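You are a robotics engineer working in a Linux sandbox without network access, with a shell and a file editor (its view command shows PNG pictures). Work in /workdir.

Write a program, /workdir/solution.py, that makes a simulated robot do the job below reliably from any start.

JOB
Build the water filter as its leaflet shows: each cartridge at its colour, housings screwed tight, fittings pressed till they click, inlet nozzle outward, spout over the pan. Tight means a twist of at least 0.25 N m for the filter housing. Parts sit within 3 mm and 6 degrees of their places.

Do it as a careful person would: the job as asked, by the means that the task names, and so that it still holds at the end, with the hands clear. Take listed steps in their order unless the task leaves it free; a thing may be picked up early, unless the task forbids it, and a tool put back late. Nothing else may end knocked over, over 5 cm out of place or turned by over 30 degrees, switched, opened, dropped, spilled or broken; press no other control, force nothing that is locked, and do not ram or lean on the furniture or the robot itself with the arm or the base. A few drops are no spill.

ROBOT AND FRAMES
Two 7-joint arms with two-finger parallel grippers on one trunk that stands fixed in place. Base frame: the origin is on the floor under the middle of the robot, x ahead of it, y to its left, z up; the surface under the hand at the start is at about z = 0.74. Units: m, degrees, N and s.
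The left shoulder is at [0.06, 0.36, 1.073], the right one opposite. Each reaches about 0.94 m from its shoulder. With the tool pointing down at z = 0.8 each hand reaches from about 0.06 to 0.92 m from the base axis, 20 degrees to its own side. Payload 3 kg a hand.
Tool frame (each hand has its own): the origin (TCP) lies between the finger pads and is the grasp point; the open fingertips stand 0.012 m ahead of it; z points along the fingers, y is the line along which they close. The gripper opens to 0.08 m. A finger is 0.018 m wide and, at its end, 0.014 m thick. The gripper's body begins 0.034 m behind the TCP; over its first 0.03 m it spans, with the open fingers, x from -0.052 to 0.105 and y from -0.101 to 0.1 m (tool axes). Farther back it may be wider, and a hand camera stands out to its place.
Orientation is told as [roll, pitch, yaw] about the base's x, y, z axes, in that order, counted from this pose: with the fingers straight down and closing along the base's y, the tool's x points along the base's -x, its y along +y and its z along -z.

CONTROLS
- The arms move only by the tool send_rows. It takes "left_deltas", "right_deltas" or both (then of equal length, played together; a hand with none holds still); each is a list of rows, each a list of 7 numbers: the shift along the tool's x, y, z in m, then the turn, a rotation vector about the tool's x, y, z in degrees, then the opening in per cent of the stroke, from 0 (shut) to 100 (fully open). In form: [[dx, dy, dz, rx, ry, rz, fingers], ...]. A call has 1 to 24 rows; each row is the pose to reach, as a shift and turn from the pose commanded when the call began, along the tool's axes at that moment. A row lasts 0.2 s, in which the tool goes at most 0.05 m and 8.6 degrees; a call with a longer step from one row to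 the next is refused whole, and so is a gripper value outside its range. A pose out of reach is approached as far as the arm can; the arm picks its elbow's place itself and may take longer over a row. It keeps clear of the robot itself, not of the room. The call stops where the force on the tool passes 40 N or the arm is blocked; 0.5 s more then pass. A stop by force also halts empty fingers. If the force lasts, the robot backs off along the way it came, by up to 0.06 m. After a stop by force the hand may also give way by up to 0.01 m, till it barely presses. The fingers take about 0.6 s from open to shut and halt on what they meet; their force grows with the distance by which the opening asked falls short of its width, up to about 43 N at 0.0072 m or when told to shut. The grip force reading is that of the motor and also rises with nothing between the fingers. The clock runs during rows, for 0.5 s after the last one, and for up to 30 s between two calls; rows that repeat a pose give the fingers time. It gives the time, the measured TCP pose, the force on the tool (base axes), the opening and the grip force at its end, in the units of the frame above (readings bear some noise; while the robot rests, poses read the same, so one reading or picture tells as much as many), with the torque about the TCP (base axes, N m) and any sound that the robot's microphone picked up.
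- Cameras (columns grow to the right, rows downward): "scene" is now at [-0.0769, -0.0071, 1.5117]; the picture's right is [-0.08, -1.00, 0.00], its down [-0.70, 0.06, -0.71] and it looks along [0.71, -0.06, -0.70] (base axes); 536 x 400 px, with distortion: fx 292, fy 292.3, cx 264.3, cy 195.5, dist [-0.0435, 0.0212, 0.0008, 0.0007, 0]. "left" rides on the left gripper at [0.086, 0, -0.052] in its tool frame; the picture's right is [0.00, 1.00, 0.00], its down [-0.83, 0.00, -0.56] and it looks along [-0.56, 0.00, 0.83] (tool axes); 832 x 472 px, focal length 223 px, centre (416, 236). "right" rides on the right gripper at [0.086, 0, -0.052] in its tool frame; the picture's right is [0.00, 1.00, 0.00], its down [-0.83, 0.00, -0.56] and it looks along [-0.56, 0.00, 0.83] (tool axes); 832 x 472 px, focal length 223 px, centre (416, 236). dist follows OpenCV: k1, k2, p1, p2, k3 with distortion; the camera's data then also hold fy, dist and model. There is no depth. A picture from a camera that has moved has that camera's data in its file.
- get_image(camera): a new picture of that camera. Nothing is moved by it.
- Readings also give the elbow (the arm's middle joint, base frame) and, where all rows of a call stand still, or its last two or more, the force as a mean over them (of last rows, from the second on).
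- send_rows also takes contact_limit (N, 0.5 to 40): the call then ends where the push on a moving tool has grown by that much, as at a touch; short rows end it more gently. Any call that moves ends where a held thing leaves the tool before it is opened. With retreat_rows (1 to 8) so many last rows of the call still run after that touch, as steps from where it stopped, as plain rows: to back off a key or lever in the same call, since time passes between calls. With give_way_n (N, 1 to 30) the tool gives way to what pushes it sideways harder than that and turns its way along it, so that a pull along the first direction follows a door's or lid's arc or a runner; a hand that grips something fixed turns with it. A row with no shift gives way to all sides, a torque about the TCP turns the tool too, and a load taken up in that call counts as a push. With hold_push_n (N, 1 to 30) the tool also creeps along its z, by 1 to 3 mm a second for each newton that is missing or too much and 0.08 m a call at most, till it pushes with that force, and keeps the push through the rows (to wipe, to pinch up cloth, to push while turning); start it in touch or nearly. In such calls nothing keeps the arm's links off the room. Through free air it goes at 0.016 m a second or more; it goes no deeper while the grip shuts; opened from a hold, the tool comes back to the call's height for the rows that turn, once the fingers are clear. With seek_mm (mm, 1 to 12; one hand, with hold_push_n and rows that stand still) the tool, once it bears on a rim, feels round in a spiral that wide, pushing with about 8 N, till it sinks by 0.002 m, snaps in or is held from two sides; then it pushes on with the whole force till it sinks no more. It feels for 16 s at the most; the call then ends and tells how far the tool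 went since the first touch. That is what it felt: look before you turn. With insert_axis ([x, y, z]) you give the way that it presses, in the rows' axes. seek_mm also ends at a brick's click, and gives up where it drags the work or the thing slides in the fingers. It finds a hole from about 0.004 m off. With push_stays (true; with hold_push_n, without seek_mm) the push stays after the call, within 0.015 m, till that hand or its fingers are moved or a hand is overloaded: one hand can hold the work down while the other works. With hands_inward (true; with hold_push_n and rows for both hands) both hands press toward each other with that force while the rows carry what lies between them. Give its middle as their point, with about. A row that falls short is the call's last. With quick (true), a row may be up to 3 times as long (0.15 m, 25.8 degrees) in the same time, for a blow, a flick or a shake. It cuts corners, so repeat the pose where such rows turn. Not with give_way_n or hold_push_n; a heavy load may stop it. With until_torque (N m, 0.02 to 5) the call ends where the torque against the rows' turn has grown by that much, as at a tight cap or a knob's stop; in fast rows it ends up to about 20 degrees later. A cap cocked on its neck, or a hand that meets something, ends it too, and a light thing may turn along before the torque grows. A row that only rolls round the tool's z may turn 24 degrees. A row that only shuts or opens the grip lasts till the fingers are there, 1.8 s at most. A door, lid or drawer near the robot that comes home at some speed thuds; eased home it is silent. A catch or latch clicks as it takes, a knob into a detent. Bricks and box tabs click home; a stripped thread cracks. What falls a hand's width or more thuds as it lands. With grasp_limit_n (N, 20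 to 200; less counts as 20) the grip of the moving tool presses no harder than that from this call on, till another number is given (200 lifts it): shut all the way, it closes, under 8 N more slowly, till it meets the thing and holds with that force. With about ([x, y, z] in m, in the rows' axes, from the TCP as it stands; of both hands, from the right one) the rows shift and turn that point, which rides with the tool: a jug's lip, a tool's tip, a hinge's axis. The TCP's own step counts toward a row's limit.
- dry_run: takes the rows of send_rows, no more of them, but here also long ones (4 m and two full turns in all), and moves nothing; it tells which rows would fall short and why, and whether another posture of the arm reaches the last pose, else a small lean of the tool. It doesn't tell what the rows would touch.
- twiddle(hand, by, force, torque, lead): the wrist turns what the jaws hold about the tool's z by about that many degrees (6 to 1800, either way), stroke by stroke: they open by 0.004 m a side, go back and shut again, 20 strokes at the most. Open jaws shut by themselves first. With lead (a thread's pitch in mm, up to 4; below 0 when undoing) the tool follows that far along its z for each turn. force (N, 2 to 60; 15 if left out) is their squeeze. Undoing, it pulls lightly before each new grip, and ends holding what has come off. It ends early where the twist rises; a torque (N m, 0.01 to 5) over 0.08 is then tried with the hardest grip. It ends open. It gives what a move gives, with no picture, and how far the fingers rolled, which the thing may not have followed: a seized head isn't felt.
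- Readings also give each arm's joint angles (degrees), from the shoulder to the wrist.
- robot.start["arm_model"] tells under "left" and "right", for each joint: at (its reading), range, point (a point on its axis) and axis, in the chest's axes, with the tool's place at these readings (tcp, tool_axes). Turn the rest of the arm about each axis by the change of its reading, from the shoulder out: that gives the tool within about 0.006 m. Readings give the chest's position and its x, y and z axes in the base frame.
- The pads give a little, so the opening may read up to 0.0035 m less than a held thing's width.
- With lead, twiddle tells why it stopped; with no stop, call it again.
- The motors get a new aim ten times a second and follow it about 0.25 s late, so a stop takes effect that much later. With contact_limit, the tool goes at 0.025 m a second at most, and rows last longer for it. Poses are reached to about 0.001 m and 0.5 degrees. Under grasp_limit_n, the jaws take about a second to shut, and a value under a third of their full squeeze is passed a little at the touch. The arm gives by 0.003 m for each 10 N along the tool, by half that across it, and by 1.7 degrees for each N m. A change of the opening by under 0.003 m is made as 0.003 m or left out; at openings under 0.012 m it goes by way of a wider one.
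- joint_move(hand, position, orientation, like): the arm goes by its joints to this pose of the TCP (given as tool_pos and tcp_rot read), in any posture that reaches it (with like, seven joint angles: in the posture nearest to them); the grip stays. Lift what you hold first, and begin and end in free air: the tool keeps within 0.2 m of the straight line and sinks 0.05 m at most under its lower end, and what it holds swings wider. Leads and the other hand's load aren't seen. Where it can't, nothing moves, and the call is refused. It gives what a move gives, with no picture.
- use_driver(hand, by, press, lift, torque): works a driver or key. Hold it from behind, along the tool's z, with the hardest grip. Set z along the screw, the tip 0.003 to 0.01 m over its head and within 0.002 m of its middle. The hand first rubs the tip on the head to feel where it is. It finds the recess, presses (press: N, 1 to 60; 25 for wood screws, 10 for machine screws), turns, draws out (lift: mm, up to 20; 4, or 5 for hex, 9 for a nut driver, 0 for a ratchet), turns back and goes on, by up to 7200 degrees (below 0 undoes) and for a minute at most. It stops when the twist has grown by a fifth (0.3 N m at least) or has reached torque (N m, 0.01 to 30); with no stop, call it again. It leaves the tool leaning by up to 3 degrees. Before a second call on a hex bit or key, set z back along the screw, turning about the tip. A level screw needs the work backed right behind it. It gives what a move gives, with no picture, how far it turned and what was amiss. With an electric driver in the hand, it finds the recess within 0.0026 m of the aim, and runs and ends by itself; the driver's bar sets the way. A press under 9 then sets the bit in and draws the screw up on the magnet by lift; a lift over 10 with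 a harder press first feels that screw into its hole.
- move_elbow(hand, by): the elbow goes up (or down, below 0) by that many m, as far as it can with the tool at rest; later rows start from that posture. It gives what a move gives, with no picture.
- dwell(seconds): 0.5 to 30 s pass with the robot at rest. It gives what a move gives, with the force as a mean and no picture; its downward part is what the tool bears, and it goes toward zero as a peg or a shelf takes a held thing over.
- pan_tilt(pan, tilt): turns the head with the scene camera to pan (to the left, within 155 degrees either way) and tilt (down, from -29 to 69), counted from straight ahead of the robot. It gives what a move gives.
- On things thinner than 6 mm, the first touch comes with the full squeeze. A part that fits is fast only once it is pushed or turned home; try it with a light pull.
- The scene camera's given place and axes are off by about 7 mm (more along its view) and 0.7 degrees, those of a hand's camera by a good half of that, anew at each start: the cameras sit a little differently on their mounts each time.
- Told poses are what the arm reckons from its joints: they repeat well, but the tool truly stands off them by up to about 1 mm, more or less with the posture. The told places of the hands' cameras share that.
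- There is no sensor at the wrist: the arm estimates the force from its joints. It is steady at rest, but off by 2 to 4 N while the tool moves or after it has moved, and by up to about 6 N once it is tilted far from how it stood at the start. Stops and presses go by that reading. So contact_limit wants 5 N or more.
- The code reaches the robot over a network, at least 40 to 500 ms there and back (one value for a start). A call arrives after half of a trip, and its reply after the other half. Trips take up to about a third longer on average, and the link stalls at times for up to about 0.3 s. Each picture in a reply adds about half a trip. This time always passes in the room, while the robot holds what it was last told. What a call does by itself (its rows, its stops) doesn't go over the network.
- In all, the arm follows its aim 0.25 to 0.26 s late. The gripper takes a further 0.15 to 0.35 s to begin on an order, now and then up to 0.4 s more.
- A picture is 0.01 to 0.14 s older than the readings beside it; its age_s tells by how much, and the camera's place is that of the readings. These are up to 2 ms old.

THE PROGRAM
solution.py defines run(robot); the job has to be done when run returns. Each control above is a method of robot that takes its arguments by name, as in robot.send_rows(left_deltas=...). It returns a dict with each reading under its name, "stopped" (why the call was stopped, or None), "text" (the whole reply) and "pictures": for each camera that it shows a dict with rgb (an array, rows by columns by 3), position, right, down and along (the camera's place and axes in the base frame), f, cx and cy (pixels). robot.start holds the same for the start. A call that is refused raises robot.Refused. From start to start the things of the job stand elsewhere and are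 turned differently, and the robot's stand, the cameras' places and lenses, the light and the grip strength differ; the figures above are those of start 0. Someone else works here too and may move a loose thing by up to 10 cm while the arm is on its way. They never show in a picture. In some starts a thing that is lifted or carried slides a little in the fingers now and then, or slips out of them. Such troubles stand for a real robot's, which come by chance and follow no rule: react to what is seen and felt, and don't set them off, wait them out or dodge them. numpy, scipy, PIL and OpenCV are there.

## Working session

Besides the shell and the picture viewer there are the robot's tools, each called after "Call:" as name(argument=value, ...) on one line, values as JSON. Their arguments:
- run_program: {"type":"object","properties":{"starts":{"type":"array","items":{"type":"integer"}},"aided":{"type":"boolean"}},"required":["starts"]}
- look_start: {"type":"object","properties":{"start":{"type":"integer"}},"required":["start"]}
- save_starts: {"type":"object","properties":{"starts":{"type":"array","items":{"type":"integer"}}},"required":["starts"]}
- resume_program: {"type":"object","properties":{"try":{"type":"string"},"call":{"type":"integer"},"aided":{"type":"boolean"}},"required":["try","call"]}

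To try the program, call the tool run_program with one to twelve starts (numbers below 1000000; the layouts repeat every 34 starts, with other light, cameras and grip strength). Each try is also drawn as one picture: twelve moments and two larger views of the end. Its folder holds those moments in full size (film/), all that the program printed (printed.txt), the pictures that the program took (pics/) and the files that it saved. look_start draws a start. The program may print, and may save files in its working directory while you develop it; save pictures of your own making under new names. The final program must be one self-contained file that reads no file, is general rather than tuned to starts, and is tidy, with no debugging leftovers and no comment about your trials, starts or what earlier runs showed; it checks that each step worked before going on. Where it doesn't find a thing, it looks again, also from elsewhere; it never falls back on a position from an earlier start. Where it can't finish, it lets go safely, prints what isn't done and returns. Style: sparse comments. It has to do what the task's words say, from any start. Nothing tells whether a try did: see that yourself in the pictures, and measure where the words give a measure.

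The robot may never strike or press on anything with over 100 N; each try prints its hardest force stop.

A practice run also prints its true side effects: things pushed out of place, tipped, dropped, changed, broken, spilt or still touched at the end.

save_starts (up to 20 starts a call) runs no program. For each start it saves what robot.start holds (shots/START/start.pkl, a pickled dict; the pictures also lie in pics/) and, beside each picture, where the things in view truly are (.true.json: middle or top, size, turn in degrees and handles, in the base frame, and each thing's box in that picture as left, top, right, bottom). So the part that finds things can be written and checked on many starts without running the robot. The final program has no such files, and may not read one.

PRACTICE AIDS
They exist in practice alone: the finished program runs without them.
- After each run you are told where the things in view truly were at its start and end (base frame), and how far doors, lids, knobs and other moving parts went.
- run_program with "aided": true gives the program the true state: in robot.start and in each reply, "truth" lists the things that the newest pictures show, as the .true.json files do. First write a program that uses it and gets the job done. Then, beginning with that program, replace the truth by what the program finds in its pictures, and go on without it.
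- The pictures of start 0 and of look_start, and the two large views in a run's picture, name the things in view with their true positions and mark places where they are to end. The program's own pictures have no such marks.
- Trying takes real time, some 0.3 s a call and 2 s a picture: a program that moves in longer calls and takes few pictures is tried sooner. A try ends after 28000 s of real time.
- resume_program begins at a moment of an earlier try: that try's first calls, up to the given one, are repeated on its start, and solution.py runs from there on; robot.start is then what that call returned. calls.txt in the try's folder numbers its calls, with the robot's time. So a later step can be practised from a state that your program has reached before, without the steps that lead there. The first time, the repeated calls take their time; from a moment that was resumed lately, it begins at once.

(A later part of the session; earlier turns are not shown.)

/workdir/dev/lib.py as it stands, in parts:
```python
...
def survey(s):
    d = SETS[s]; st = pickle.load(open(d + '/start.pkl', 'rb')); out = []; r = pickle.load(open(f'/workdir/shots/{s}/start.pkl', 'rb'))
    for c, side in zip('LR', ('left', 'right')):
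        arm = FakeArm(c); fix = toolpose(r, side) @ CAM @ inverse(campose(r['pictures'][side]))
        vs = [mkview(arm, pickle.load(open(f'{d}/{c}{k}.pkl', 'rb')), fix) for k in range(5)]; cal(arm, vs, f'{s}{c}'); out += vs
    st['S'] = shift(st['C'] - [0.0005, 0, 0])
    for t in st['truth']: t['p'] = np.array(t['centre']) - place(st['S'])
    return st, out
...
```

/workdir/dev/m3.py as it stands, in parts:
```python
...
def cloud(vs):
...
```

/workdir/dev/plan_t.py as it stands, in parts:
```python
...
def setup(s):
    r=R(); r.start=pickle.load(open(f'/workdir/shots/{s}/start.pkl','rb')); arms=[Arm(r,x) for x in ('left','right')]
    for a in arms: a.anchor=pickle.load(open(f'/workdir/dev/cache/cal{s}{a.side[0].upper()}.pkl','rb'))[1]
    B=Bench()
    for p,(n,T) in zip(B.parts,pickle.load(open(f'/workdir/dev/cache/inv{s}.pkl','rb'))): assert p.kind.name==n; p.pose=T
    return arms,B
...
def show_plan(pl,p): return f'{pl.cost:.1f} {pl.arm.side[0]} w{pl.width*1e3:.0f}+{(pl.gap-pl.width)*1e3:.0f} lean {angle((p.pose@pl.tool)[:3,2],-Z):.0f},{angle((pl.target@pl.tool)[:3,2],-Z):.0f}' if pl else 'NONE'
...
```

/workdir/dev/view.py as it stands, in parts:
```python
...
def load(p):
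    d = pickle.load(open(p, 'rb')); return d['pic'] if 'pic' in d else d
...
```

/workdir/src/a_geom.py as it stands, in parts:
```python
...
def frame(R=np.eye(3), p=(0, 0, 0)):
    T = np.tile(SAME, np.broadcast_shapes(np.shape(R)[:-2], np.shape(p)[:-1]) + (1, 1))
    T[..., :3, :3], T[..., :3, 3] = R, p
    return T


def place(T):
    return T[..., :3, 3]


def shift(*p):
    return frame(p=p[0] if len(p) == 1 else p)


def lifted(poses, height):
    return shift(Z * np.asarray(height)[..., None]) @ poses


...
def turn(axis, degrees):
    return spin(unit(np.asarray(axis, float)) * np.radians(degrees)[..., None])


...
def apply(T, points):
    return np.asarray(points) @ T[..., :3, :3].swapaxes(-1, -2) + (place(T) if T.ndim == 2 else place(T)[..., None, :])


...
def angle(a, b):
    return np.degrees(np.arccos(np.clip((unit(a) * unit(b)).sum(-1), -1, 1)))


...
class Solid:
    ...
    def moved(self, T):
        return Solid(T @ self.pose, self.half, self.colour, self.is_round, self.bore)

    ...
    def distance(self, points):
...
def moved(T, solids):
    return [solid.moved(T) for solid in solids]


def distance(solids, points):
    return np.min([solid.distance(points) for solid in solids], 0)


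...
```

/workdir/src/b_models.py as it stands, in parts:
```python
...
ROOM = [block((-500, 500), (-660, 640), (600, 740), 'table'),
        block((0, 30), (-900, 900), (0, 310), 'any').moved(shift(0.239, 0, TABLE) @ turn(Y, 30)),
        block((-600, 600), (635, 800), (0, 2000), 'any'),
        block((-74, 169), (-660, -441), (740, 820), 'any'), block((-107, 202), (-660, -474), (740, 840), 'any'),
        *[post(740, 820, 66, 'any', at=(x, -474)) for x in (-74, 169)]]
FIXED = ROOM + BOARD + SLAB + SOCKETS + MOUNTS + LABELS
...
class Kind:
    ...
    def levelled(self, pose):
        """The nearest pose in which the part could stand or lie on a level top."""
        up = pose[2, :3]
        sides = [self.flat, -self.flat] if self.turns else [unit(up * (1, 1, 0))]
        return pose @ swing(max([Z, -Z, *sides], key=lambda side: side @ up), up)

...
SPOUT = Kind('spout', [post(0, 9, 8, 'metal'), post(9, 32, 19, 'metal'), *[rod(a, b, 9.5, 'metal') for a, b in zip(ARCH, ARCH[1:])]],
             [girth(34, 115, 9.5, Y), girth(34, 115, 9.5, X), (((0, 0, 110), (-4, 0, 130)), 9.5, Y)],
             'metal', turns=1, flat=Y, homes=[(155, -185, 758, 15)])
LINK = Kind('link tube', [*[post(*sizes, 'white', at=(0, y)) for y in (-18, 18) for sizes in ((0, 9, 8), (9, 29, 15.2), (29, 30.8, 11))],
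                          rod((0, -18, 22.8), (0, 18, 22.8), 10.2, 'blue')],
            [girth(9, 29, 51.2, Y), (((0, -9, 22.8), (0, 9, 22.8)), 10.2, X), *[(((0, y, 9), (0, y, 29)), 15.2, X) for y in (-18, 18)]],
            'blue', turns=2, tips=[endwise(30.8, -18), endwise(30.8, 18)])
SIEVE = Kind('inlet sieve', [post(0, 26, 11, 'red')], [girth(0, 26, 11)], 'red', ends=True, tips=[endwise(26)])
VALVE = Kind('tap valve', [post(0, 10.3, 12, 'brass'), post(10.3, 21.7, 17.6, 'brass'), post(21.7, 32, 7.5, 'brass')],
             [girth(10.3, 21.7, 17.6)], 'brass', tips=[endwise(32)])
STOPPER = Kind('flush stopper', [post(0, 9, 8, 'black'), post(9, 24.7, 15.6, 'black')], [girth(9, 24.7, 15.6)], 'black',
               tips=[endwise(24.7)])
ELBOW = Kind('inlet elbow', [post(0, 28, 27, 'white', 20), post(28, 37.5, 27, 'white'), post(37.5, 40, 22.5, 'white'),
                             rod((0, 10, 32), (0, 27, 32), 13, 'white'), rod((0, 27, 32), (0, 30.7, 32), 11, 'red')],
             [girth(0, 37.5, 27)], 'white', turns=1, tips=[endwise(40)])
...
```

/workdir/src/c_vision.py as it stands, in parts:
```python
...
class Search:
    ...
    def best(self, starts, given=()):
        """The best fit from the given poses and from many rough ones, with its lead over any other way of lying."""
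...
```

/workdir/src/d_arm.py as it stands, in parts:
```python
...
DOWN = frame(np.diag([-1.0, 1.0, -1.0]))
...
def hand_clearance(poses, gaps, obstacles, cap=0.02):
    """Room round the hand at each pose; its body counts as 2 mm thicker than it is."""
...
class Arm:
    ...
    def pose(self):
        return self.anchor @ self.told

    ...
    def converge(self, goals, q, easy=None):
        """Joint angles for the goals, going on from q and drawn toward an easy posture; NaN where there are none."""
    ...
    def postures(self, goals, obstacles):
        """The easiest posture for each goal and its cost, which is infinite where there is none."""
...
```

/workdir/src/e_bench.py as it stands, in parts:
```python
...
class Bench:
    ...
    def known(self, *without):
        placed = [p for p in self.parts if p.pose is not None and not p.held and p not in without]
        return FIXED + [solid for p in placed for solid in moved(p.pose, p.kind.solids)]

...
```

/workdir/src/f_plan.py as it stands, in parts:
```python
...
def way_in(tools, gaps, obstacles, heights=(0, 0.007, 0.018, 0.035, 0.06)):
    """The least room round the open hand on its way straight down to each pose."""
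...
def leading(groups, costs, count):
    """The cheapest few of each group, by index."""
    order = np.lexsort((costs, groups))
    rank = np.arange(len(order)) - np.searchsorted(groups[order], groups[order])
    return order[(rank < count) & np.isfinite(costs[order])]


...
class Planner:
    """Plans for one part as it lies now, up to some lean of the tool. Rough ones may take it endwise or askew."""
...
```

View /tmp/v.png

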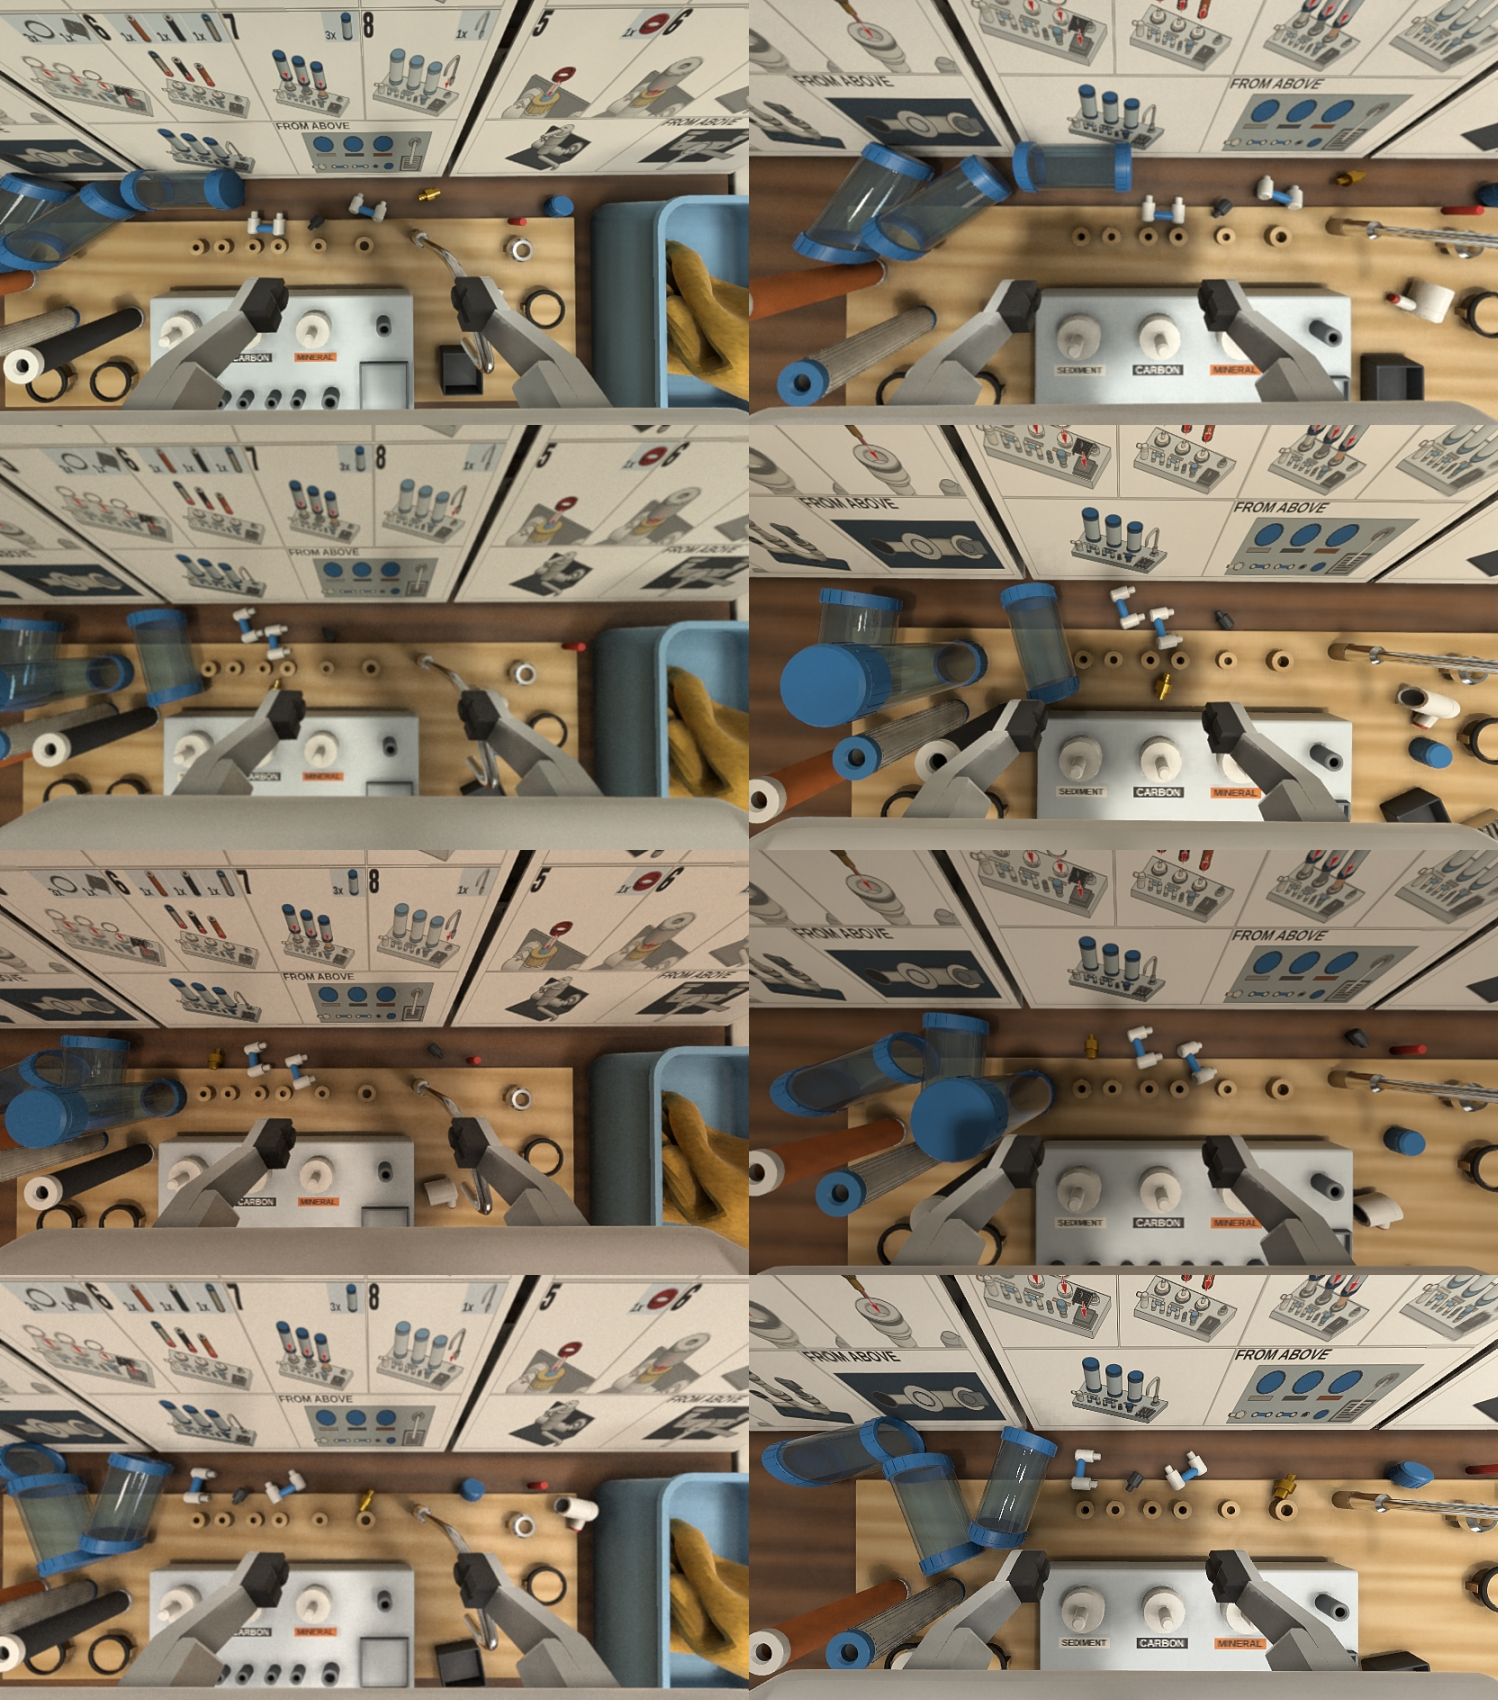

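```bash
cd /workdir; export OMP_NUM_THREADS=1 OPENBLAS_NUM_THREADS=1; cat > /tmp/t2.py <<'E'
import sys; sys.path.insert(0,'/workdir/dev')
from plan_t import *
def lying(p):
    R=frame(p.kind.levelled(p.pose)[:3,:3]); h=-apply(R,p.kind.cloud.points)[:,2].min()
    T=shift(-0.2,np.clip(p.pose[1,3],-0.3,0.3),0.7405+h)@turn(Z,np.arange(0,360,30))@R
    return T
for s in map(int,sys.argv[1:]):
    arms,B=setup(s); A=[(a,0) for a in arms]
    for p in B.parts:
        if p.kind not in (LINK,VALVE,STOPPER,ELBOW,SIEVE) or p.pose[0,3]<0.1: continue
        t=time.time(); T=lying(p); P=Planner(p,B.known(p),50,True); pl=P.best(T,0,A)
        if pl and pl.cost<8: continue
        def stats(P):
            k=np.flatnonzero(np.isfinite(P.costs))
            if not len(k): return 'n0'
            k=k[leading(P.family[k],P.costs[k],1)]
            G=p.pose@P.tools[k]; o=f'fam {len(k)}'
            for a in arms:
                q,c=a.postures(G,B.known(p)); up=a.converge(lifted(G,0.04),np.nan_to_num(q)); q2,c2=a.postures(G,FIXED[:1])
                o+=f' {a.side[0]} ik {np.isfinite(c2).sum()}/{np.isfinite(c).sum()}/{(np.isfinite(c)&np.isfinite(up[:,0])).sum()}'
            return o
        out=f'{s} {p.kind.name[-7:]:8s} {(place(p.pose)*1e3).round().astype(int)} az {np.degrees(np.arctan2(p.pose[1,2],p.pose[0,2])):4.0f} tilt {angle(p.pose[:3,2],Z):.0f} base {(place(arms[0].anchor)*1e3).round()[:2]} {show_plan(pl,p)} {stats(P)}'
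        P=Planner(p,B.known(p),92,True); out+=f'\n     lean92: {show_plan(P.best(T,0,A),p)} {stats(P)}'
        P=Planner(p,FIXED,92,True); out+=f'\n     alone: {show_plan(P.best(T,0,A),p)} {stats(P)}'
        print(out,flush=True)
E
python /tmp/t2.py 1 2 3 > /tmp/o1 & python /tmp/t2.py 5 10 14 >/tmp/o2; wait; cat /tmp/o1 /tmp/o2
```

```text
1 p valve  [ 215 -205  750] az  108 tilt 93 base [-629.    5.] NONE fam 2 l ik 0/0/0 r ik 1/0/0
     lean92: NONE fam 2 l ik 0/0/0 r ik 1/0/0
     alone: 1.5 r w32+16 lean 3,1 fam 42 l ik 0/0/0 r ik 38/4/4
2 nk tube  [209  76 749] az  111 tilt 90 base [-629.    4.] NONE n0
     lean92: NONE n0
     alone: 2.7 l w31+16 lean 15,15 fam 42 l ik 29/28/28 r ik 3/1/1
2 nk tube  [183  30 754] az  103 tilt 82 base [-629.    4.] NONE fam 16 l ik 3/3/3 r ik 5/5/5
     lean92: NONE fam 16 l ik 3/3/3 r ik 5/5/5
     alone: 4.8 l w31+10 lean 11,24 fam 42 l ik 8/8/8 r ik 7/7/7
3 stopper  [ 220 -147  748] az  -99 tilt 92 base [-628.    5.] NONE fam 5 l ik 0/0/0 r ik 1/0/0
     lean92: NONE fam 5 l ik 0/0/0 r ik 1/0/0
     alone: 1.8 r w25+16 lean 10,10 fam 41 l ik 0/0/0 r ik 33/5/5
5 nk tube  [192 128 753] az   86 tilt 89 base [-629.   55.] NONE n0
     lean92: NONE n0
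     alone: 3.2 l w31+16 lean 8,22 fam 115 l ik 72/67/66 r ik 12/8/8
10 nk tube  [208  53 749] az  137 tilt 91 base [-630.   55.] NONE fam 28 l ik 4/4/4 r ik 2/2/2
     lean92: NONE fam 28 l ik 4/4/4 r ik 2/2/2
     alone: 4.9 l w51+16 lean 24,23 fam 38 l ik 9/8/8 r ik 10/9/9
14 nk tube  [176 -11 755] az  111 tilt 74 base [-628.   53.] NONE fam 17 l ik 3/3/3 r ik 0/0/0
     lean92: NONE fam 17 l ik 3/3/3 r ik 0/0/0
     alone: NONE fam 24 l ik 10/7/7 r ik 4/4/4
14 p valve  [194 118 750] az    1 tilt 110 base [-628.   53.] NONE fam 13 l ik 1/1/1 r ik 0/0/0
     lean92: NONE fam 13 l ik 1/1/1 r ik 0/0/0
     alone: 2.3 l w18+16 lean 10,30 fam 95 l ik 54/43/43 r ik 8/3/3
14 stopper  [ 205 -214  749] az   46 tilt 90 base [-628.   53.] NONE fam 3 l ik 0/0/0 r ik 1/0/0
     lean92: NONE fam 3 l ik 0/0/0 r ik 1/0/0
     alone: 2.1 r w25+16 lean 7,7 fam 56 l ik 0/0/0 r ik 52/7/7
```

```bash
cd /workdir; export OMP_NUM_THREADS=1 OPENBLAS_NUM_THREADS=1; cat > /tmp/t2.py <<'E'
import sys; sys.path.insert(0,'/workdir/dev')
from plan_t import *
def lying(p):
    R=frame(p.kind.levelled(p.pose)[:3,:3]); h=-apply(R,p.kind.cloud.points)[:,2].min()
    T=shift(-0.2,np.clip(p.pose[1,3],-0.3,0.3),0.7405+h)@turn(Z,np.arange(0,360,30))@R
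    return np.vstack([T,lifted(T,0.004),lifted(T,0.009)]),np.repeat([0,1,2.5],12)
for s in map(int,sys.argv[1:]):
    arms,B=setup(s); A=[(a,0) for a in arms]
    for p in B.parts:
        if p.kind not in (LINK,VALVE,STOPPER,ELBOW,SIEVE) or p.pose[0,3]<0.1: continue
        t=time.time(); T,e=lying(p); P=Planner(p,B.known(p),50,True); pl=P.best(T,e,A)
        if pl and pl.cost<8: continue
        out=f'{s} {p.kind.name[-7:]:8s} {(place(p.pose)*1e3).round().astype(int)} az {np.degrees(np.arctan2(p.pose[1,2],p.pose[0,2])):4.0f} tilt {angle(p.pose[:3,2],Z):.0f} {show_plan(pl,p)} {time.time()-t:.1f}s'
        near=sorted([o for o in B.parts if o is not p and o.pose is not None],key=lambda o:distance(moved(o.pose,o.kind.solids),place(p.pose)+Z*0.04))[:5]
        for o in near:
            pl=Planner(p,B.known(p,o),50,True).best(T,e,A); out+=f'\n    w/o {o.kind.name} {(place(o.pose)*1e3).round().astype(int)}: {show_plan(pl,p)}'
        print(out,flush=True)
E
python /tmp/t2.py 1 2 3 0 4 > /tmp/o1 & python /tmp/t2.py 5 10 14 8 15 >/tmp/o2; wait; cat /tmp/o1 /tmp/o2
```

```text
1 p valve  [ 215 -205  750] az  108 tilt 93 NONE 1.1s
    w/o spout [ 153 -186  834]: 3.7 r w32+16 lean 3,1
    w/o link tube [ 198 -116  752]: NONE
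    w/o inlet sieve [ 175 -325  764]: NONE
    w/o spout collar [ 135 -330  764]: NONE
    w/o inlet elbow [  67 -282  763]: NONE
2 nk tube  [209  76 749] az  111 tilt 90 NONE 1.2s
    w/o link tube [183  30 754]: NONE
    w/o filter housing [162 171 776]: 4.0 l w31+16 lean 30,30
    w/o tap valve [112  31 759]: NONE
    w/o flush stopper [194 -44 749]: NONE
    w/o carbon cartridge [ 71 225 798]: NONE
3 stopper  [ 220 -147  748] az  -99 tilt 92 NONE 0.7s
    w/o spout [ 154 -186  834]: NONE
    w/o tap knob [ 174 -277  759]: NONE
    w/o link tube [119   8 757]: NONE
    w/o inlet sieve [ 107 -267  763]: NONE
    w/o link tube [205  39 749]: NONE
5 nk tube  [192 128 753] az   86 tilt 89 NONE 1.3s
    w/o filter housing [170 204 776]: 3.0 l w31+16 lean 1,15
    w/o flush stopper [176  71 758]: NONE
    w/o link tube [191   7 753]: NONE
    w/o filter housing [141 289 776]: NONE
    w/o carbon cartridge [ 25 246 797]: NONE
14 nk tube  [176 -11 755] az  111 tilt 74 NONE 2.7s
    w/o link tube [194  53 753]: NONE
    w/o tap valve [194 118 750]: NONE
    w/o spout [ 152 -187  834]: NONE
    w/o filter housing [137 189 811]: NONE
    w/o flush stopper [ 205 -214  749]: NONE
14 p valve  [194 118 750] az    1 tilt 110 NONE 3.0s
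    w/o link tube [194  53 753]: NONE
    w/o filter housing [137 189 811]: 2.3 l w18+16 lean 10,30
    w/o link tube [176 -11 755]: NONE
    w/o filter housing [161 265 776]: NONE
    w/o carbon cartridge [ 53 225 798]: NONE
14 stopper  [ 205 -214  749] az   46 tilt 90 NONE 1.4s
    w/o spout [ 152 -187  834]: 2.3 r w16+16 lean 8,8
    w/o inlet sieve [ 191 -268  754]: NONE
    w/o tap knob [  81 -259  758]: NONE
    w/o spout collar [ 135 -330  763]: NONE
    w/o inlet elbow [   3 -215  763]: NONE
```

```bash
cd /workdir; export OMP_NUM_THREADS=1 OPENBLAS_NUM_THREADS=1; cat > /tmp/t3.py <<'E'
import sys; sys.path.insert(0,'/workdir/dev')
from plan_t import *
def lying(p):
    R=frame(p.kind.levelled(p.pose)[:3,:3]); h=-apply(R,p.kind.cloud.points)[:,2].min()
    T=shift(-0.2,np.clip(p.pose[1,3],-0.3,0.3),0.7405+h)@turn(Z,np.arange(0,360,30))@R
    return np.vstack([T,lifted(T,0.004),lifted(T,0.009)]),np.repeat([0,1,2.5],12)
for s,kind,x in ((3,STOPPER,0.22),(14,LINK,0.176)):
    arms,B=setup(s); A=[(a,0) for a in arms]
    p=[p for p in B.parts if p.kind is kind and abs(p.pose[0,3]-x)<0.002][0]; sp=[o for o in B.parts if o.kind is SPOUT]
    print(p.pose, p.kind.levelled(p.pose))
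    for obs in (B.known(p,*sp),FIXED):
        P=Planner(p,obs,50,True); T,e=lying(p)
        k=np.flatnonzero(np.isfinite(P.costs)); k=k[leading(P.family[k],P.costs[k],1)]; G=p.pose@P.tools[k]
        print(len(k), show_plan(P.best(T,e,A),p))
        for a in arms:
            q,c=a.postures(G,obs)
            for n in np.flatnonzero(np.isfinite(c)):
                kk=k[n]; room=way_in(T@P.closed[kk],np.full(len(T),P.widths[kk]+0.007),obs)
                q2,c2=a.postures(T@P.closed[kk],obs)
                print(a.side,round(P.costs[kk],1),round(c[n],1),P.widths[kk],G[n][:3,2],G[n][:3,0],'room',(room.reshape(3,12).max(1)*1e3).round(1),'ik',np.isfinite(c2).sum(),'up',np.isfinite(a.converge(lifted(G[n:n+1],0.04),q[n:n+1])[0,0]))
E
python /tmp/t3.py
```

```text
[[-0.338  0.928 -0.157  0.22 ]
 [ 0.089 -0.135 -0.987 -0.147]
 [-0.937 -0.348 -0.037  0.748]
 [ 0.     0.     0.     1.   ]] [[-0.344  0.926 -0.158  0.22 ]
 [ 0.055 -0.148 -0.988 -0.147]
 [-0.937 -0.348  0.     0.748]
 [ 0.     0.     0.     1.   ]]
41 NONE
right 2.9 0.2 0.0247 [ 0.296 -0.011 -0.955] [ 0.942 -0.161  0.294] room [-0.7 -0.6 -0.6] ik 36 up True
right 2.9 0.2 0.0247 [ 0.283 -0.088 -0.955] [ 0.868 -0.4    0.294] room [-1.  -1.  -0.6] ik 36 up True
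right 3.9 0.2 0.0247 [ 0.289  0.066 -0.955] [0.952 0.088 0.294] room [-0.5 -0.5 -0.5] ik 36 up True
right 5.5 0.2 0.0247 [ 0.251 -0.158 -0.955] [ 0.735 -0.611  0.294] room [-0.4 -0.4 -0.4] ik 36 up True
right 4.6 0.3 0.0247 [ 0.262  0.138 -0.955] [0.896 0.331 0.294] room [-0.7 -0.6 -0.6] ik 36 up True
right 1.7 0.2 0.0247 [ 0.417 -0.032 -0.908] [ 0.895 -0.158  0.416] room [-0.9 -0.9 -0.8] ik 36 up True
right 2.5 0.2 0.0247 [ 0.394 -0.139 -0.908] [ 0.824 -0.385  0.416] room [-0.9 -0.9 -0.8] ik 36 up True
right 2.5 0.2 0.0247 [ 0.411  0.077 -0.908] [0.906 0.079 0.416] room [-0.9 -0.9 -0.8] ik 36 up True
right 4.5 0.2 0.0247 [ 0.345 -0.236 -0.908] [ 0.696 -0.585  0.416] room [-1.  -1.  -0.4] ik 36 up True
right 3.2 0.3 0.0247 [ 0.377  0.18  -0.908] [0.855 0.31  0.416] room [-0.9 -0.9 -0.8] ik 36 up True
right 2.0 0.2 0.0247 [ 0.53  -0.053 -0.846] [ 0.833 -0.153  0.531] room [-0.8 -0.7 -0.6] ik 36 up True
right 2.7 0.2 0.0247 [ 0.498 -0.188 -0.846] [ 0.765 -0.363  0.531] room [-0.8 -0.7 -0.6] ik 36 up True
right 2.7 0.3 0.0247 [ 0.526  0.086 -0.846] [0.844 0.068 0.531] room [-0.8 -0.7 -0.6] ik 36 up True
right 4.8 0.2 0.0247 [ 0.433 -0.311 -0.846] [ 0.645 -0.549  0.531] room [-1.  -0.9 -0.3] ik 36 up True
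right 4.6 0.3 0.0247 [ 0.485  0.219 -0.846] [0.798 0.284 0.531] room [-1.  -0.8 -0.3] ik 36 up True
right 2.3 0.7 0.0247 [ 0.634 -0.072 -0.77 ] [ 0.757 -0.145  0.637] room [-0.9 -0.8 -0.8] ik 36 up True
right 3.4 0.3 0.0247 [ 0.594 -0.234 -0.77 ] [ 0.694 -0.336  0.637] room [-0.9 -0.9 -0.7] ik 36 up True
right 3.0 1.0 0.0247 [ 0.631  0.094 -0.77 ] [0.769 0.056 0.637] room [-0.9 -0.8 -0.8] ik 36 up True
right 5.2 0.5 0.0247 [ 0.726  0.101 -0.68 ] [0.68  0.043 0.732] room [-1.  -0.6 -0.1] ik 33 up True
right 1.7 0.2 0.0247 [ 0.417 -0.032 -0.908] [-0.895  0.158 -0.416] room [-0.9 -0.9 -0.8] ik 36 up True
right 2.5 0.2 0.0247 [ 0.394 -0.139 -0.908] [-0.824  0.385 -0.416] room [-0.9 -0.9 -0.8] ik 36 up True
right 2.5 0.2 0.0247 [ 0.411  0.077 -0.908] [-0.906 -0.079 -0.416] room [-0.9 -0.9 -0.8] ik 36 up True
right 4.5 0.3 0.0247 [ 0.345 -0.236 -0.908] [-0.696  0.585 -0.416] room [-1.  -1.  -0.4] ik 36 up True
right 3.2 0.2 0.0247 [ 0.377  0.18  -0.908] [-0.855 -0.31  -0.416] room [-0.9 -0.9 -0.8] ik 36 up True
right 1.3 0.2 0.0247 [ 0.296 -0.011 -0.955] [-0.942  0.161 -0.294] room [-0.9 -0.9 -0.8] ik 36 up True
right 2.2 0.2 0.0247 [ 0.283 -0.088 -0.955] [-0.868  0.4   -0.294] room [-0.9 -0.9 -0.8] ik 36 up True
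right 2.1 0.2 0.0247 [ 0.289  0.066 -0.955] [-0.952 -0.088 -0.294] room [-0.9 -0.9 -0.8] ik 36 up True
right 5.5 0.2 0.0247 [ 0.251 -0.158 -0.955] [-0.735  0.611 -0.294] room [-0.4 -0.4 -0.4] ik 36 up True
right 2.9 0.2 0.0247 [ 0.262  0.138 -0.955] [-0.896 -0.331 -0.294] room [-0.9 -0.9 -0.8] ik 36 up True
right 1.1 0.3 0.0247 [ 0.171  0.01  -0.985] [-0.973  0.161 -0.167] room [-0.9 -0.9 -0.9] ik 36 up True
right 2.1 0.3 0.0247 [ 0.168 -0.035 -0.985] [-0.898  0.408 -0.167] room [-1.  -0.8 -0.8] ik 36 up True
right 1.7 0.3 0.0247 [ 0.162  0.054 -0.985] [-0.981 -0.096 -0.167] room [-0.9 -0.8 -0.7] ik 36 up True
right 2.8 0.2 0.0247 [ 0.143  0.094 -0.985] [-0.923 -0.347 -0.167] room [-0.8 -0.8 -0.8] ik 36 up True
41 1.8 r w25+16 lean 10,10
right 2.9 0.2 0.0247 [ 0.296 -0.011 -0.955] [ 0.942 -0.161  0.294] room [1.9 5.9 8. ] ik 36 up True
right 2.9 0.2 0.0247 [ 0.283 -0.088 -0.955] [ 0.868 -0.4    0.294] room [2.7 6.7 8. ] ik 36 up True
right 3.9 0.2 0.0247 [ 0.289  0.066 -0.955] [0.952 0.088 0.294] room [2.3 6.3 8. ] ik 36 up True
right 5.5 0.2 0.0247 [ 0.251 -0.158 -0.955] [ 0.735 -0.611  0.294] room [2.6 6.6 8. ] ik 36 up True
right 4.6 0.3 0.0247 [ 0.262  0.138 -0.955] [0.896 0.331 0.294] room [1.9 5.9 8. ] ik 36 up True
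right 1.7 0.2 0.0247 [ 0.417 -0.032 -0.908] [ 0.895 -0.158  0.416] room [2.6 6.6 8. ] ik 36 up True
right 2.5 0.2 0.0247 [ 0.394 -0.139 -0.908] [ 0.824 -0.385  0.416] room [2.6 6.6 8. ] ik 36 up True
right 2.5 0.2 0.0247 [ 0.411  0.077 -0.908] [0.906 0.079 0.416] room [2.6 6.6 8. ] ik 36 up True
right 4.5 0.2 0.0247 [ 0.345 -0.236 -0.908] [ 0.696 -0.585  0.416] room [2.1 6.1 8. ] ik 36 up True
right 3.2 0.3 0.0247 [ 0.377  0.18  -0.908] [0.855 0.31  0.416] room [2.6 6.6 8. ] ik 36 up True
right 2.0 0.2 0.0247 [ 0.53  -0.053 -0.846] [ 0.833 -0.153  0.531] room [2.6 6.6 8. ] ik 36 up True
right 2.7 0.2 0.0247 [ 0.498 -0.188 -0.846] [ 0.765 -0.363  0.531] room [2.6 6.6 8. ] ik 36 up True
right 2.7 0.3 0.0247 [ 0.526  0.086 -0.846] [0.844 0.068 0.531] room [2.6 6.6 8. ] ik 36 up True
right 4.8 0.2 0.0247 [ 0.433 -0.311 -0.846] [ 0.645 -0.549  0.531] room [3. 7. 8.] ik 36 up True
right 4.6 0.3 0.0247 [ 0.485  0.219 -0.846] [0.798 0.284 0.531] room [3.4 7.4 8. ] ik 36 up True
right 2.3 0.7 0.0247 [ 0.634 -0.072 -0.77 ] [ 0.757 -0.145  0.637] room [2.3 6.3 8. ] ik 36 up True
right 3.4 0.3 0.0247 [ 0.594 -0.234 -0.77 ] [ 0.694 -0.336  0.637] room [1.9 5.9 8. ] ik 36 up True
right 3.0 1.0 0.0247 [ 0.631  0.094 -0.77 ] [0.769 0.056 0.637] room [2.3 6.3 8. ] ik 36 up True
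right 5.2 0.5 0.0247 [ 0.726  0.101 -0.68 ] [0.68  0.043 0.732] room [4.3 8.  8. ] ik 33 up True
right 1.7 0.2 0.0247 [ 0.417 -0.032 -0.908] [-0.895  0.158 -0.416] room [2.6 6.6 8. ] ik 36 up True
right 2.5 0.2 0.0247 [ 0.394 -0.139 -0.908] [-0.824  0.385 -0.416] room [2.6 6.6 8. ] ik 36 up True
right 2.5 0.2 0.0247 [ 0.411  0.077 -0.908] [-0.906 -0.079 -0.416] room [2.6 6.6 8. ] ik 36 up True
right 4.5 0.3 0.0247 [ 0.345 -0.236 -0.908] [-0.696  0.585 -0.416] room [2.1 6.1 8. ] ik 36 up True
right 3.2 0.2 0.0247 [ 0.377  0.18  -0.908] [-0.855 -0.31  -0.416] room [2.6 6.6 8. ] ik 36 up True
right 1.3 0.2 0.0247 [ 0.296 -0.011 -0.955] [-0.942  0.161 -0.294] room [3.1 7.1 8. ] ik 36 up True
right 2.2 0.2 0.0247 [ 0.283 -0.088 -0.955] [-0.868  0.4   -0.294] room [3.1 7.1 8. ] ik 36 up True
right 2.1 0.2 0.0247 [ 0.289  0.066 -0.955] [-0.952 -0.088 -0.294] room [3.1 7.1 8. ] ik 36 up True
right 5.5 0.2 0.0247 [ 0.251 -0.158 -0.955] [-0.735  0.611 -0.294] room [2.6 6.6 8. ] ik 36 up True
right 2.9 0.2 0.0247 [ 0.262  0.138 -0.955] [-0.896 -0.331 -0.294] room [3.1 7.1 8. ] ik 36 up True
right 1.0 0.3 0.0247 [ 0.171  0.01  -0.985] [-0.973  0.161 -0.167] room [3.5 7.5 8. ] ik 36 up True
right 2.1 0.3 0.0247 [ 0.168 -0.035 -0.985] [-0.898  0.408 -0.167] room [2.7 6.7 8. ] ik 36 up True
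right 1.7 0.3 0.0247 [ 0.162  0.054 -0.985] [-0.981 -0.096 -0.167] room [3.5 7.5 8. ] ik 36 up True
right 2.8 0.2 0.0247 [ 0.143  0.094 -0.985] [-0.923 -0.347 -0.167] room [3.1 7.1 8. ] ik 36 up True
[[-0.329 -0.881 -0.34   0.176]
 [ 0.167 -0.409  0.897 -0.011]
 [-0.929  0.239  0.282  0.755]
 [ 0.     0.     0.     1.   ]] [[ 0.    -0.922 -0.388  0.176]
 [ 0.    -0.388  0.922 -0.011]
 [-1.    -0.     0.     0.755]
 [ 0.     0.     0.     1.   ]]
17 NONE
left 4.2 2.3 0.0512 [ 0.225 -0.572 -0.789] [ 0.628 -0.534  0.566] room [0.8 4.8 8. ] ik 35 up True
left 4.5 1.5 0.0512 [ 0.305 -0.636 -0.709] [ 0.593 -0.455  0.664] room [-7.9 -3.9  1.1] ik 29 up True
left 4.2 0.9 0.0512 [ 0.141 -0.497 -0.856] [-0.652  0.604 -0.458] room [-19.1 -15.1 -10.1] ik 36 up True
21 NONE
left 4.4 1.0 0.0512 [ 0.16  -0.386 -0.909] [ 0.814 -0.47   0.342] room [1.1 5.1 8. ] ik 36 up True
left 4.8 0.5 0.0512 [ 0.265 -0.444 -0.856] [ 0.786 -0.415  0.458] room [1.3 5.3 8. ] ik 36 up True
left 4.2 1.7 0.0512 [ 0.225 -0.572 -0.789] [ 0.628 -0.534  0.566] room [0.8 4.8 8. ] ik 35 up True
left 5.1 0.7 0.0512 [ 0.365 -0.494 -0.789] [ 0.745 -0.354  0.566] room [0.8 4.8 8. ] ik 35 up True
left 4.4 1.0 0.0512 [ 0.305 -0.636 -0.709] [ 0.593 -0.455  0.664] room [-7.9 -3.9  1.1] ik 29 up True
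left 4.2 0.9 0.0512 [ 0.141 -0.497 -0.856] [-0.652  0.604 -0.458] room [-19.1 -15.1 -10.1] ik 36 up True
right 4.8 0.8 0.0512 [ 0.265 -0.444 -0.856] [ 0.786 -0.415  0.458] room [1.3 5.3 8. ] ik 36 up True
right 5.1 0.4 0.0512 [ 0.365 -0.494 -0.789] [ 0.745 -0.354  0.566] room [0.8 4.8 8. ] ik 33 up True
right 5.2 0.3 0.0512 [ 0.459 -0.536 -0.709] [ 0.691 -0.286  0.664] room [-7.9 -3.9  1.1] ik 36 up True
```

```bash
cd /workdir; export OMP_NUM_THREADS=1 OPENBLAS_NUM_THREADS=1; cat > /tmp/t4.py <<'E'
import sys; sys.path.insert(0,'/workdir/dev')
from plan_t import *
st,V=survey(1); arms,B=setup(1)
for v in V:
    T=v.arm.anchor@v.tool; a=arms[v.arm.side=='R']
    q,c=a.postures(T[None],FIXED)
    print(v.arm.side,place(T),place(v.pose),Rotation.from_matrix((T@DOWN)[:3,:3]).as_euler('ZYX',degrees=True).round(),hand_clearance(T[None],0.08,ROOM,0.1),c,np.degrees(q).round())
for s in range(20):
    r=pickle.load(open(f'/workdir/shots/{s}/start.pkl','rb')); print(s,r['left_tool_pos'],r['right_tool_pos'],r['left_tcp_rot'],r['right_tcp_rot'])
E
python /tmp/t4.py; grep -h "twiddle" -A0 runs/01[2-6]*/log.txt | cut -c1-700 | head -5; cat runs/016_start0/calls.txt | head -30 | tr '\n' ';'
```

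```text
L [-0.044  0.051  0.935] [-0.121  0.052  0.998] [ 0.  9. -0.] [0.1] [0.066] [[ 23.  24.   7. 105.   2.  59.  29.]]
L [0.023 0.126 0.969] [-0.02   0.202  1.018] [-60.  -1.   0.] [0.1] [0.02] [[ 17.  21.   5. 106.  -2.  53. -37.]]
L [0.05  0.301 0.958] [-0.022  0.302  1.028] [-0. 14.  0.] [0.1] [0.024] [[ 5. 27.  1. 95.  1. 72.  5.]]
L [0.128 0.294 0.939] [0.171 0.3   1.029] [-170.   34.   -0.] [0.1] [0.182] [[   5.   27.   -2.  113.  -43.   10. -126.]]
L [0.128 0.081 0.909] [0.171 0.08  1.   ] [-180.   34.   -0.] [0.1] [0.183] [[  20.   37.    1.   99.  -47.   17. -117.]]
R [-0.064 -0.052  0.935] [-0.137 -0.049  0.996] [-0.  9. -0.] [0.1] [0.068] [[ 23.  21.   7. 110.   2.  57.  29.]]
R [-0.017 -0.147  0.97 ] [-0.061 -0.217  1.017] [60. -1. -0.] [0.1] [0.028] [[ 15.  14.   5. 117.  -1.  49. -38.]]
R [-0.058 -0.281  0.923] [-0.12  -0.278  0.996] [-0. 19. -0.] [0.1] [0.029] [[  6.  16.   2. 118.   2.  65.   6.]]
R [ 0.118 -0.325  0.95 ] [ 0.157 -0.334  1.037] [170.  34.  -0.] [0.1] [0.187] [[   2.   24.   -2.  116.  -39.    7. -133.]]
R [ 0.148 -0.122  0.96 ] [ 0.188 -0.124  1.046] [180.  35.   0.] [0.1] [0.157] [[  16.   32.    2.  100.  -37.   18. -130.]]
0 [0.518, 0.1013, 1.0393] [0.5053, -0.358, 1.1073] [0.0, 0.0, 0.0] [0.0, 0.0, 0.0]
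1 [0.4765, 0.2218, 1.0247] [0.4789, -0.2362, 1.0919] [-0.1, 0.0, 0.1] [0.0, -0.1, 0.2]
2 [0.6419, 0.223, 1.0459] [0.6143, -0.2806, 1.0161] [0.0, 0.0, 0.0] [0.0, 0.1, 0.0]
3 [0.5307, 0.1262, 1.0985] [0.4983, -0.2908, 1.0796] [0.0, 0.0, 0.0] [0.0, -0.1, 0.0]
4 [0.4659, 0.2294, 1.0658] [0.483, -0.2243, 1.1047] [0.0, 0.0, 0.0] [0.0, 0.1, 0.1]
5 [0.5156, 0.148, 1.0466] [0.4654, -0.2293, 1.0612] [0.0, 0.0, 0.0] [0.0, -0.1, 0.1]
6 [0.6144, 0.1004, 1.0714] [0.5245, -0.416, 1.0965] [0.0, 0.0, 0.0] [0.0, 0.0, -0.1]
7 [0.5805, 0.315, 1.0872] [0.5916, -0.1008, 1.0691] [0.0, 0.0, 0.0] [-0.1, 0.1, 0.1]
8 [0.5527, 0.1972, 1.0813] [0.5643, -0.2868, 1.0466] [0.1, 0.0, -0.1] [0.0, 0.0, 0.1]
9 [0.585, 0.249, 1.0781] [0.4638, -0.264, 1.0037] [0.0, 0.1, 0.0] [0.0, 0.0, 0.0]
10 [0.4968, 0.199, 1.0566] [0.5462, -0.3389, 1.1015] [0.0, -0.1, 0.0] [0.0, 0.0, 0.0]
11 [0.6075, 0.2716, 1.0164] [0.5203, -0.2398, 1.1033] [0.0, 0.0, -0.1] [0.0, 0.0, 0.0]
12 [0.6564, 0.211, 1.1001] [0.5634, -0.2745, 1.0475] [0.0, 0.0, 0.0] [0.0, 0.0, 0.1]
13 [0.6295, 0.2257, 1.013] [0.5195, -0.2706, 1.0184] [0.0, 0.1, 0.1] [0.0, 0.0, 0.0]
14 [0.6684, 0.1966, 1.0818] [0.5021, -0.3403, 1.0275] [0.0, 0.0, 0.0] [0.0, 0.0, 0.0]
15 [0.5237, 0.254, 1.0202] [0.5317, -0.162, 1.0398] [0.0, 0.0, 0.0] [0.0, 0.0, 0.0]
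16 [0.6475, 0.1798, 1.076] [0.4531, -0.317, 1.0572] [0.0, 0.0, 0.1] [0.0, 0.0, 0.0]
17 [0.5201, 0.3623, 1.028] [0.4823, -0.179, 1.004] [-0.1, 0.2, -0.2] [0.0, 0.0, 0.0]
18 [0.4835, 0.1928, 1.0701] [0.6611, -0.1797, 0.9992] [0.0, 0.0, 0.0] [-0.1, 0.1, 0.0]
19 [0.5818, 0.1901, 1.0304] [0.6235, -0.2771, 1.047] [0.0, 0.1, 0.0] [0.0, 0.0, 0.0]
AT twiddle [0.7 0.1 3.6] [ 0.9 -0.8  1.3]
--
AT twiddle [1.2 0.4 0.9] [1.4 0.9 1.1]
--
AT twiddle [ 1.   0.6 -0.8] [ 0.7 -1.1  0.8]
1 2.0 s joint_move;2 3.2 s send_rows;
```

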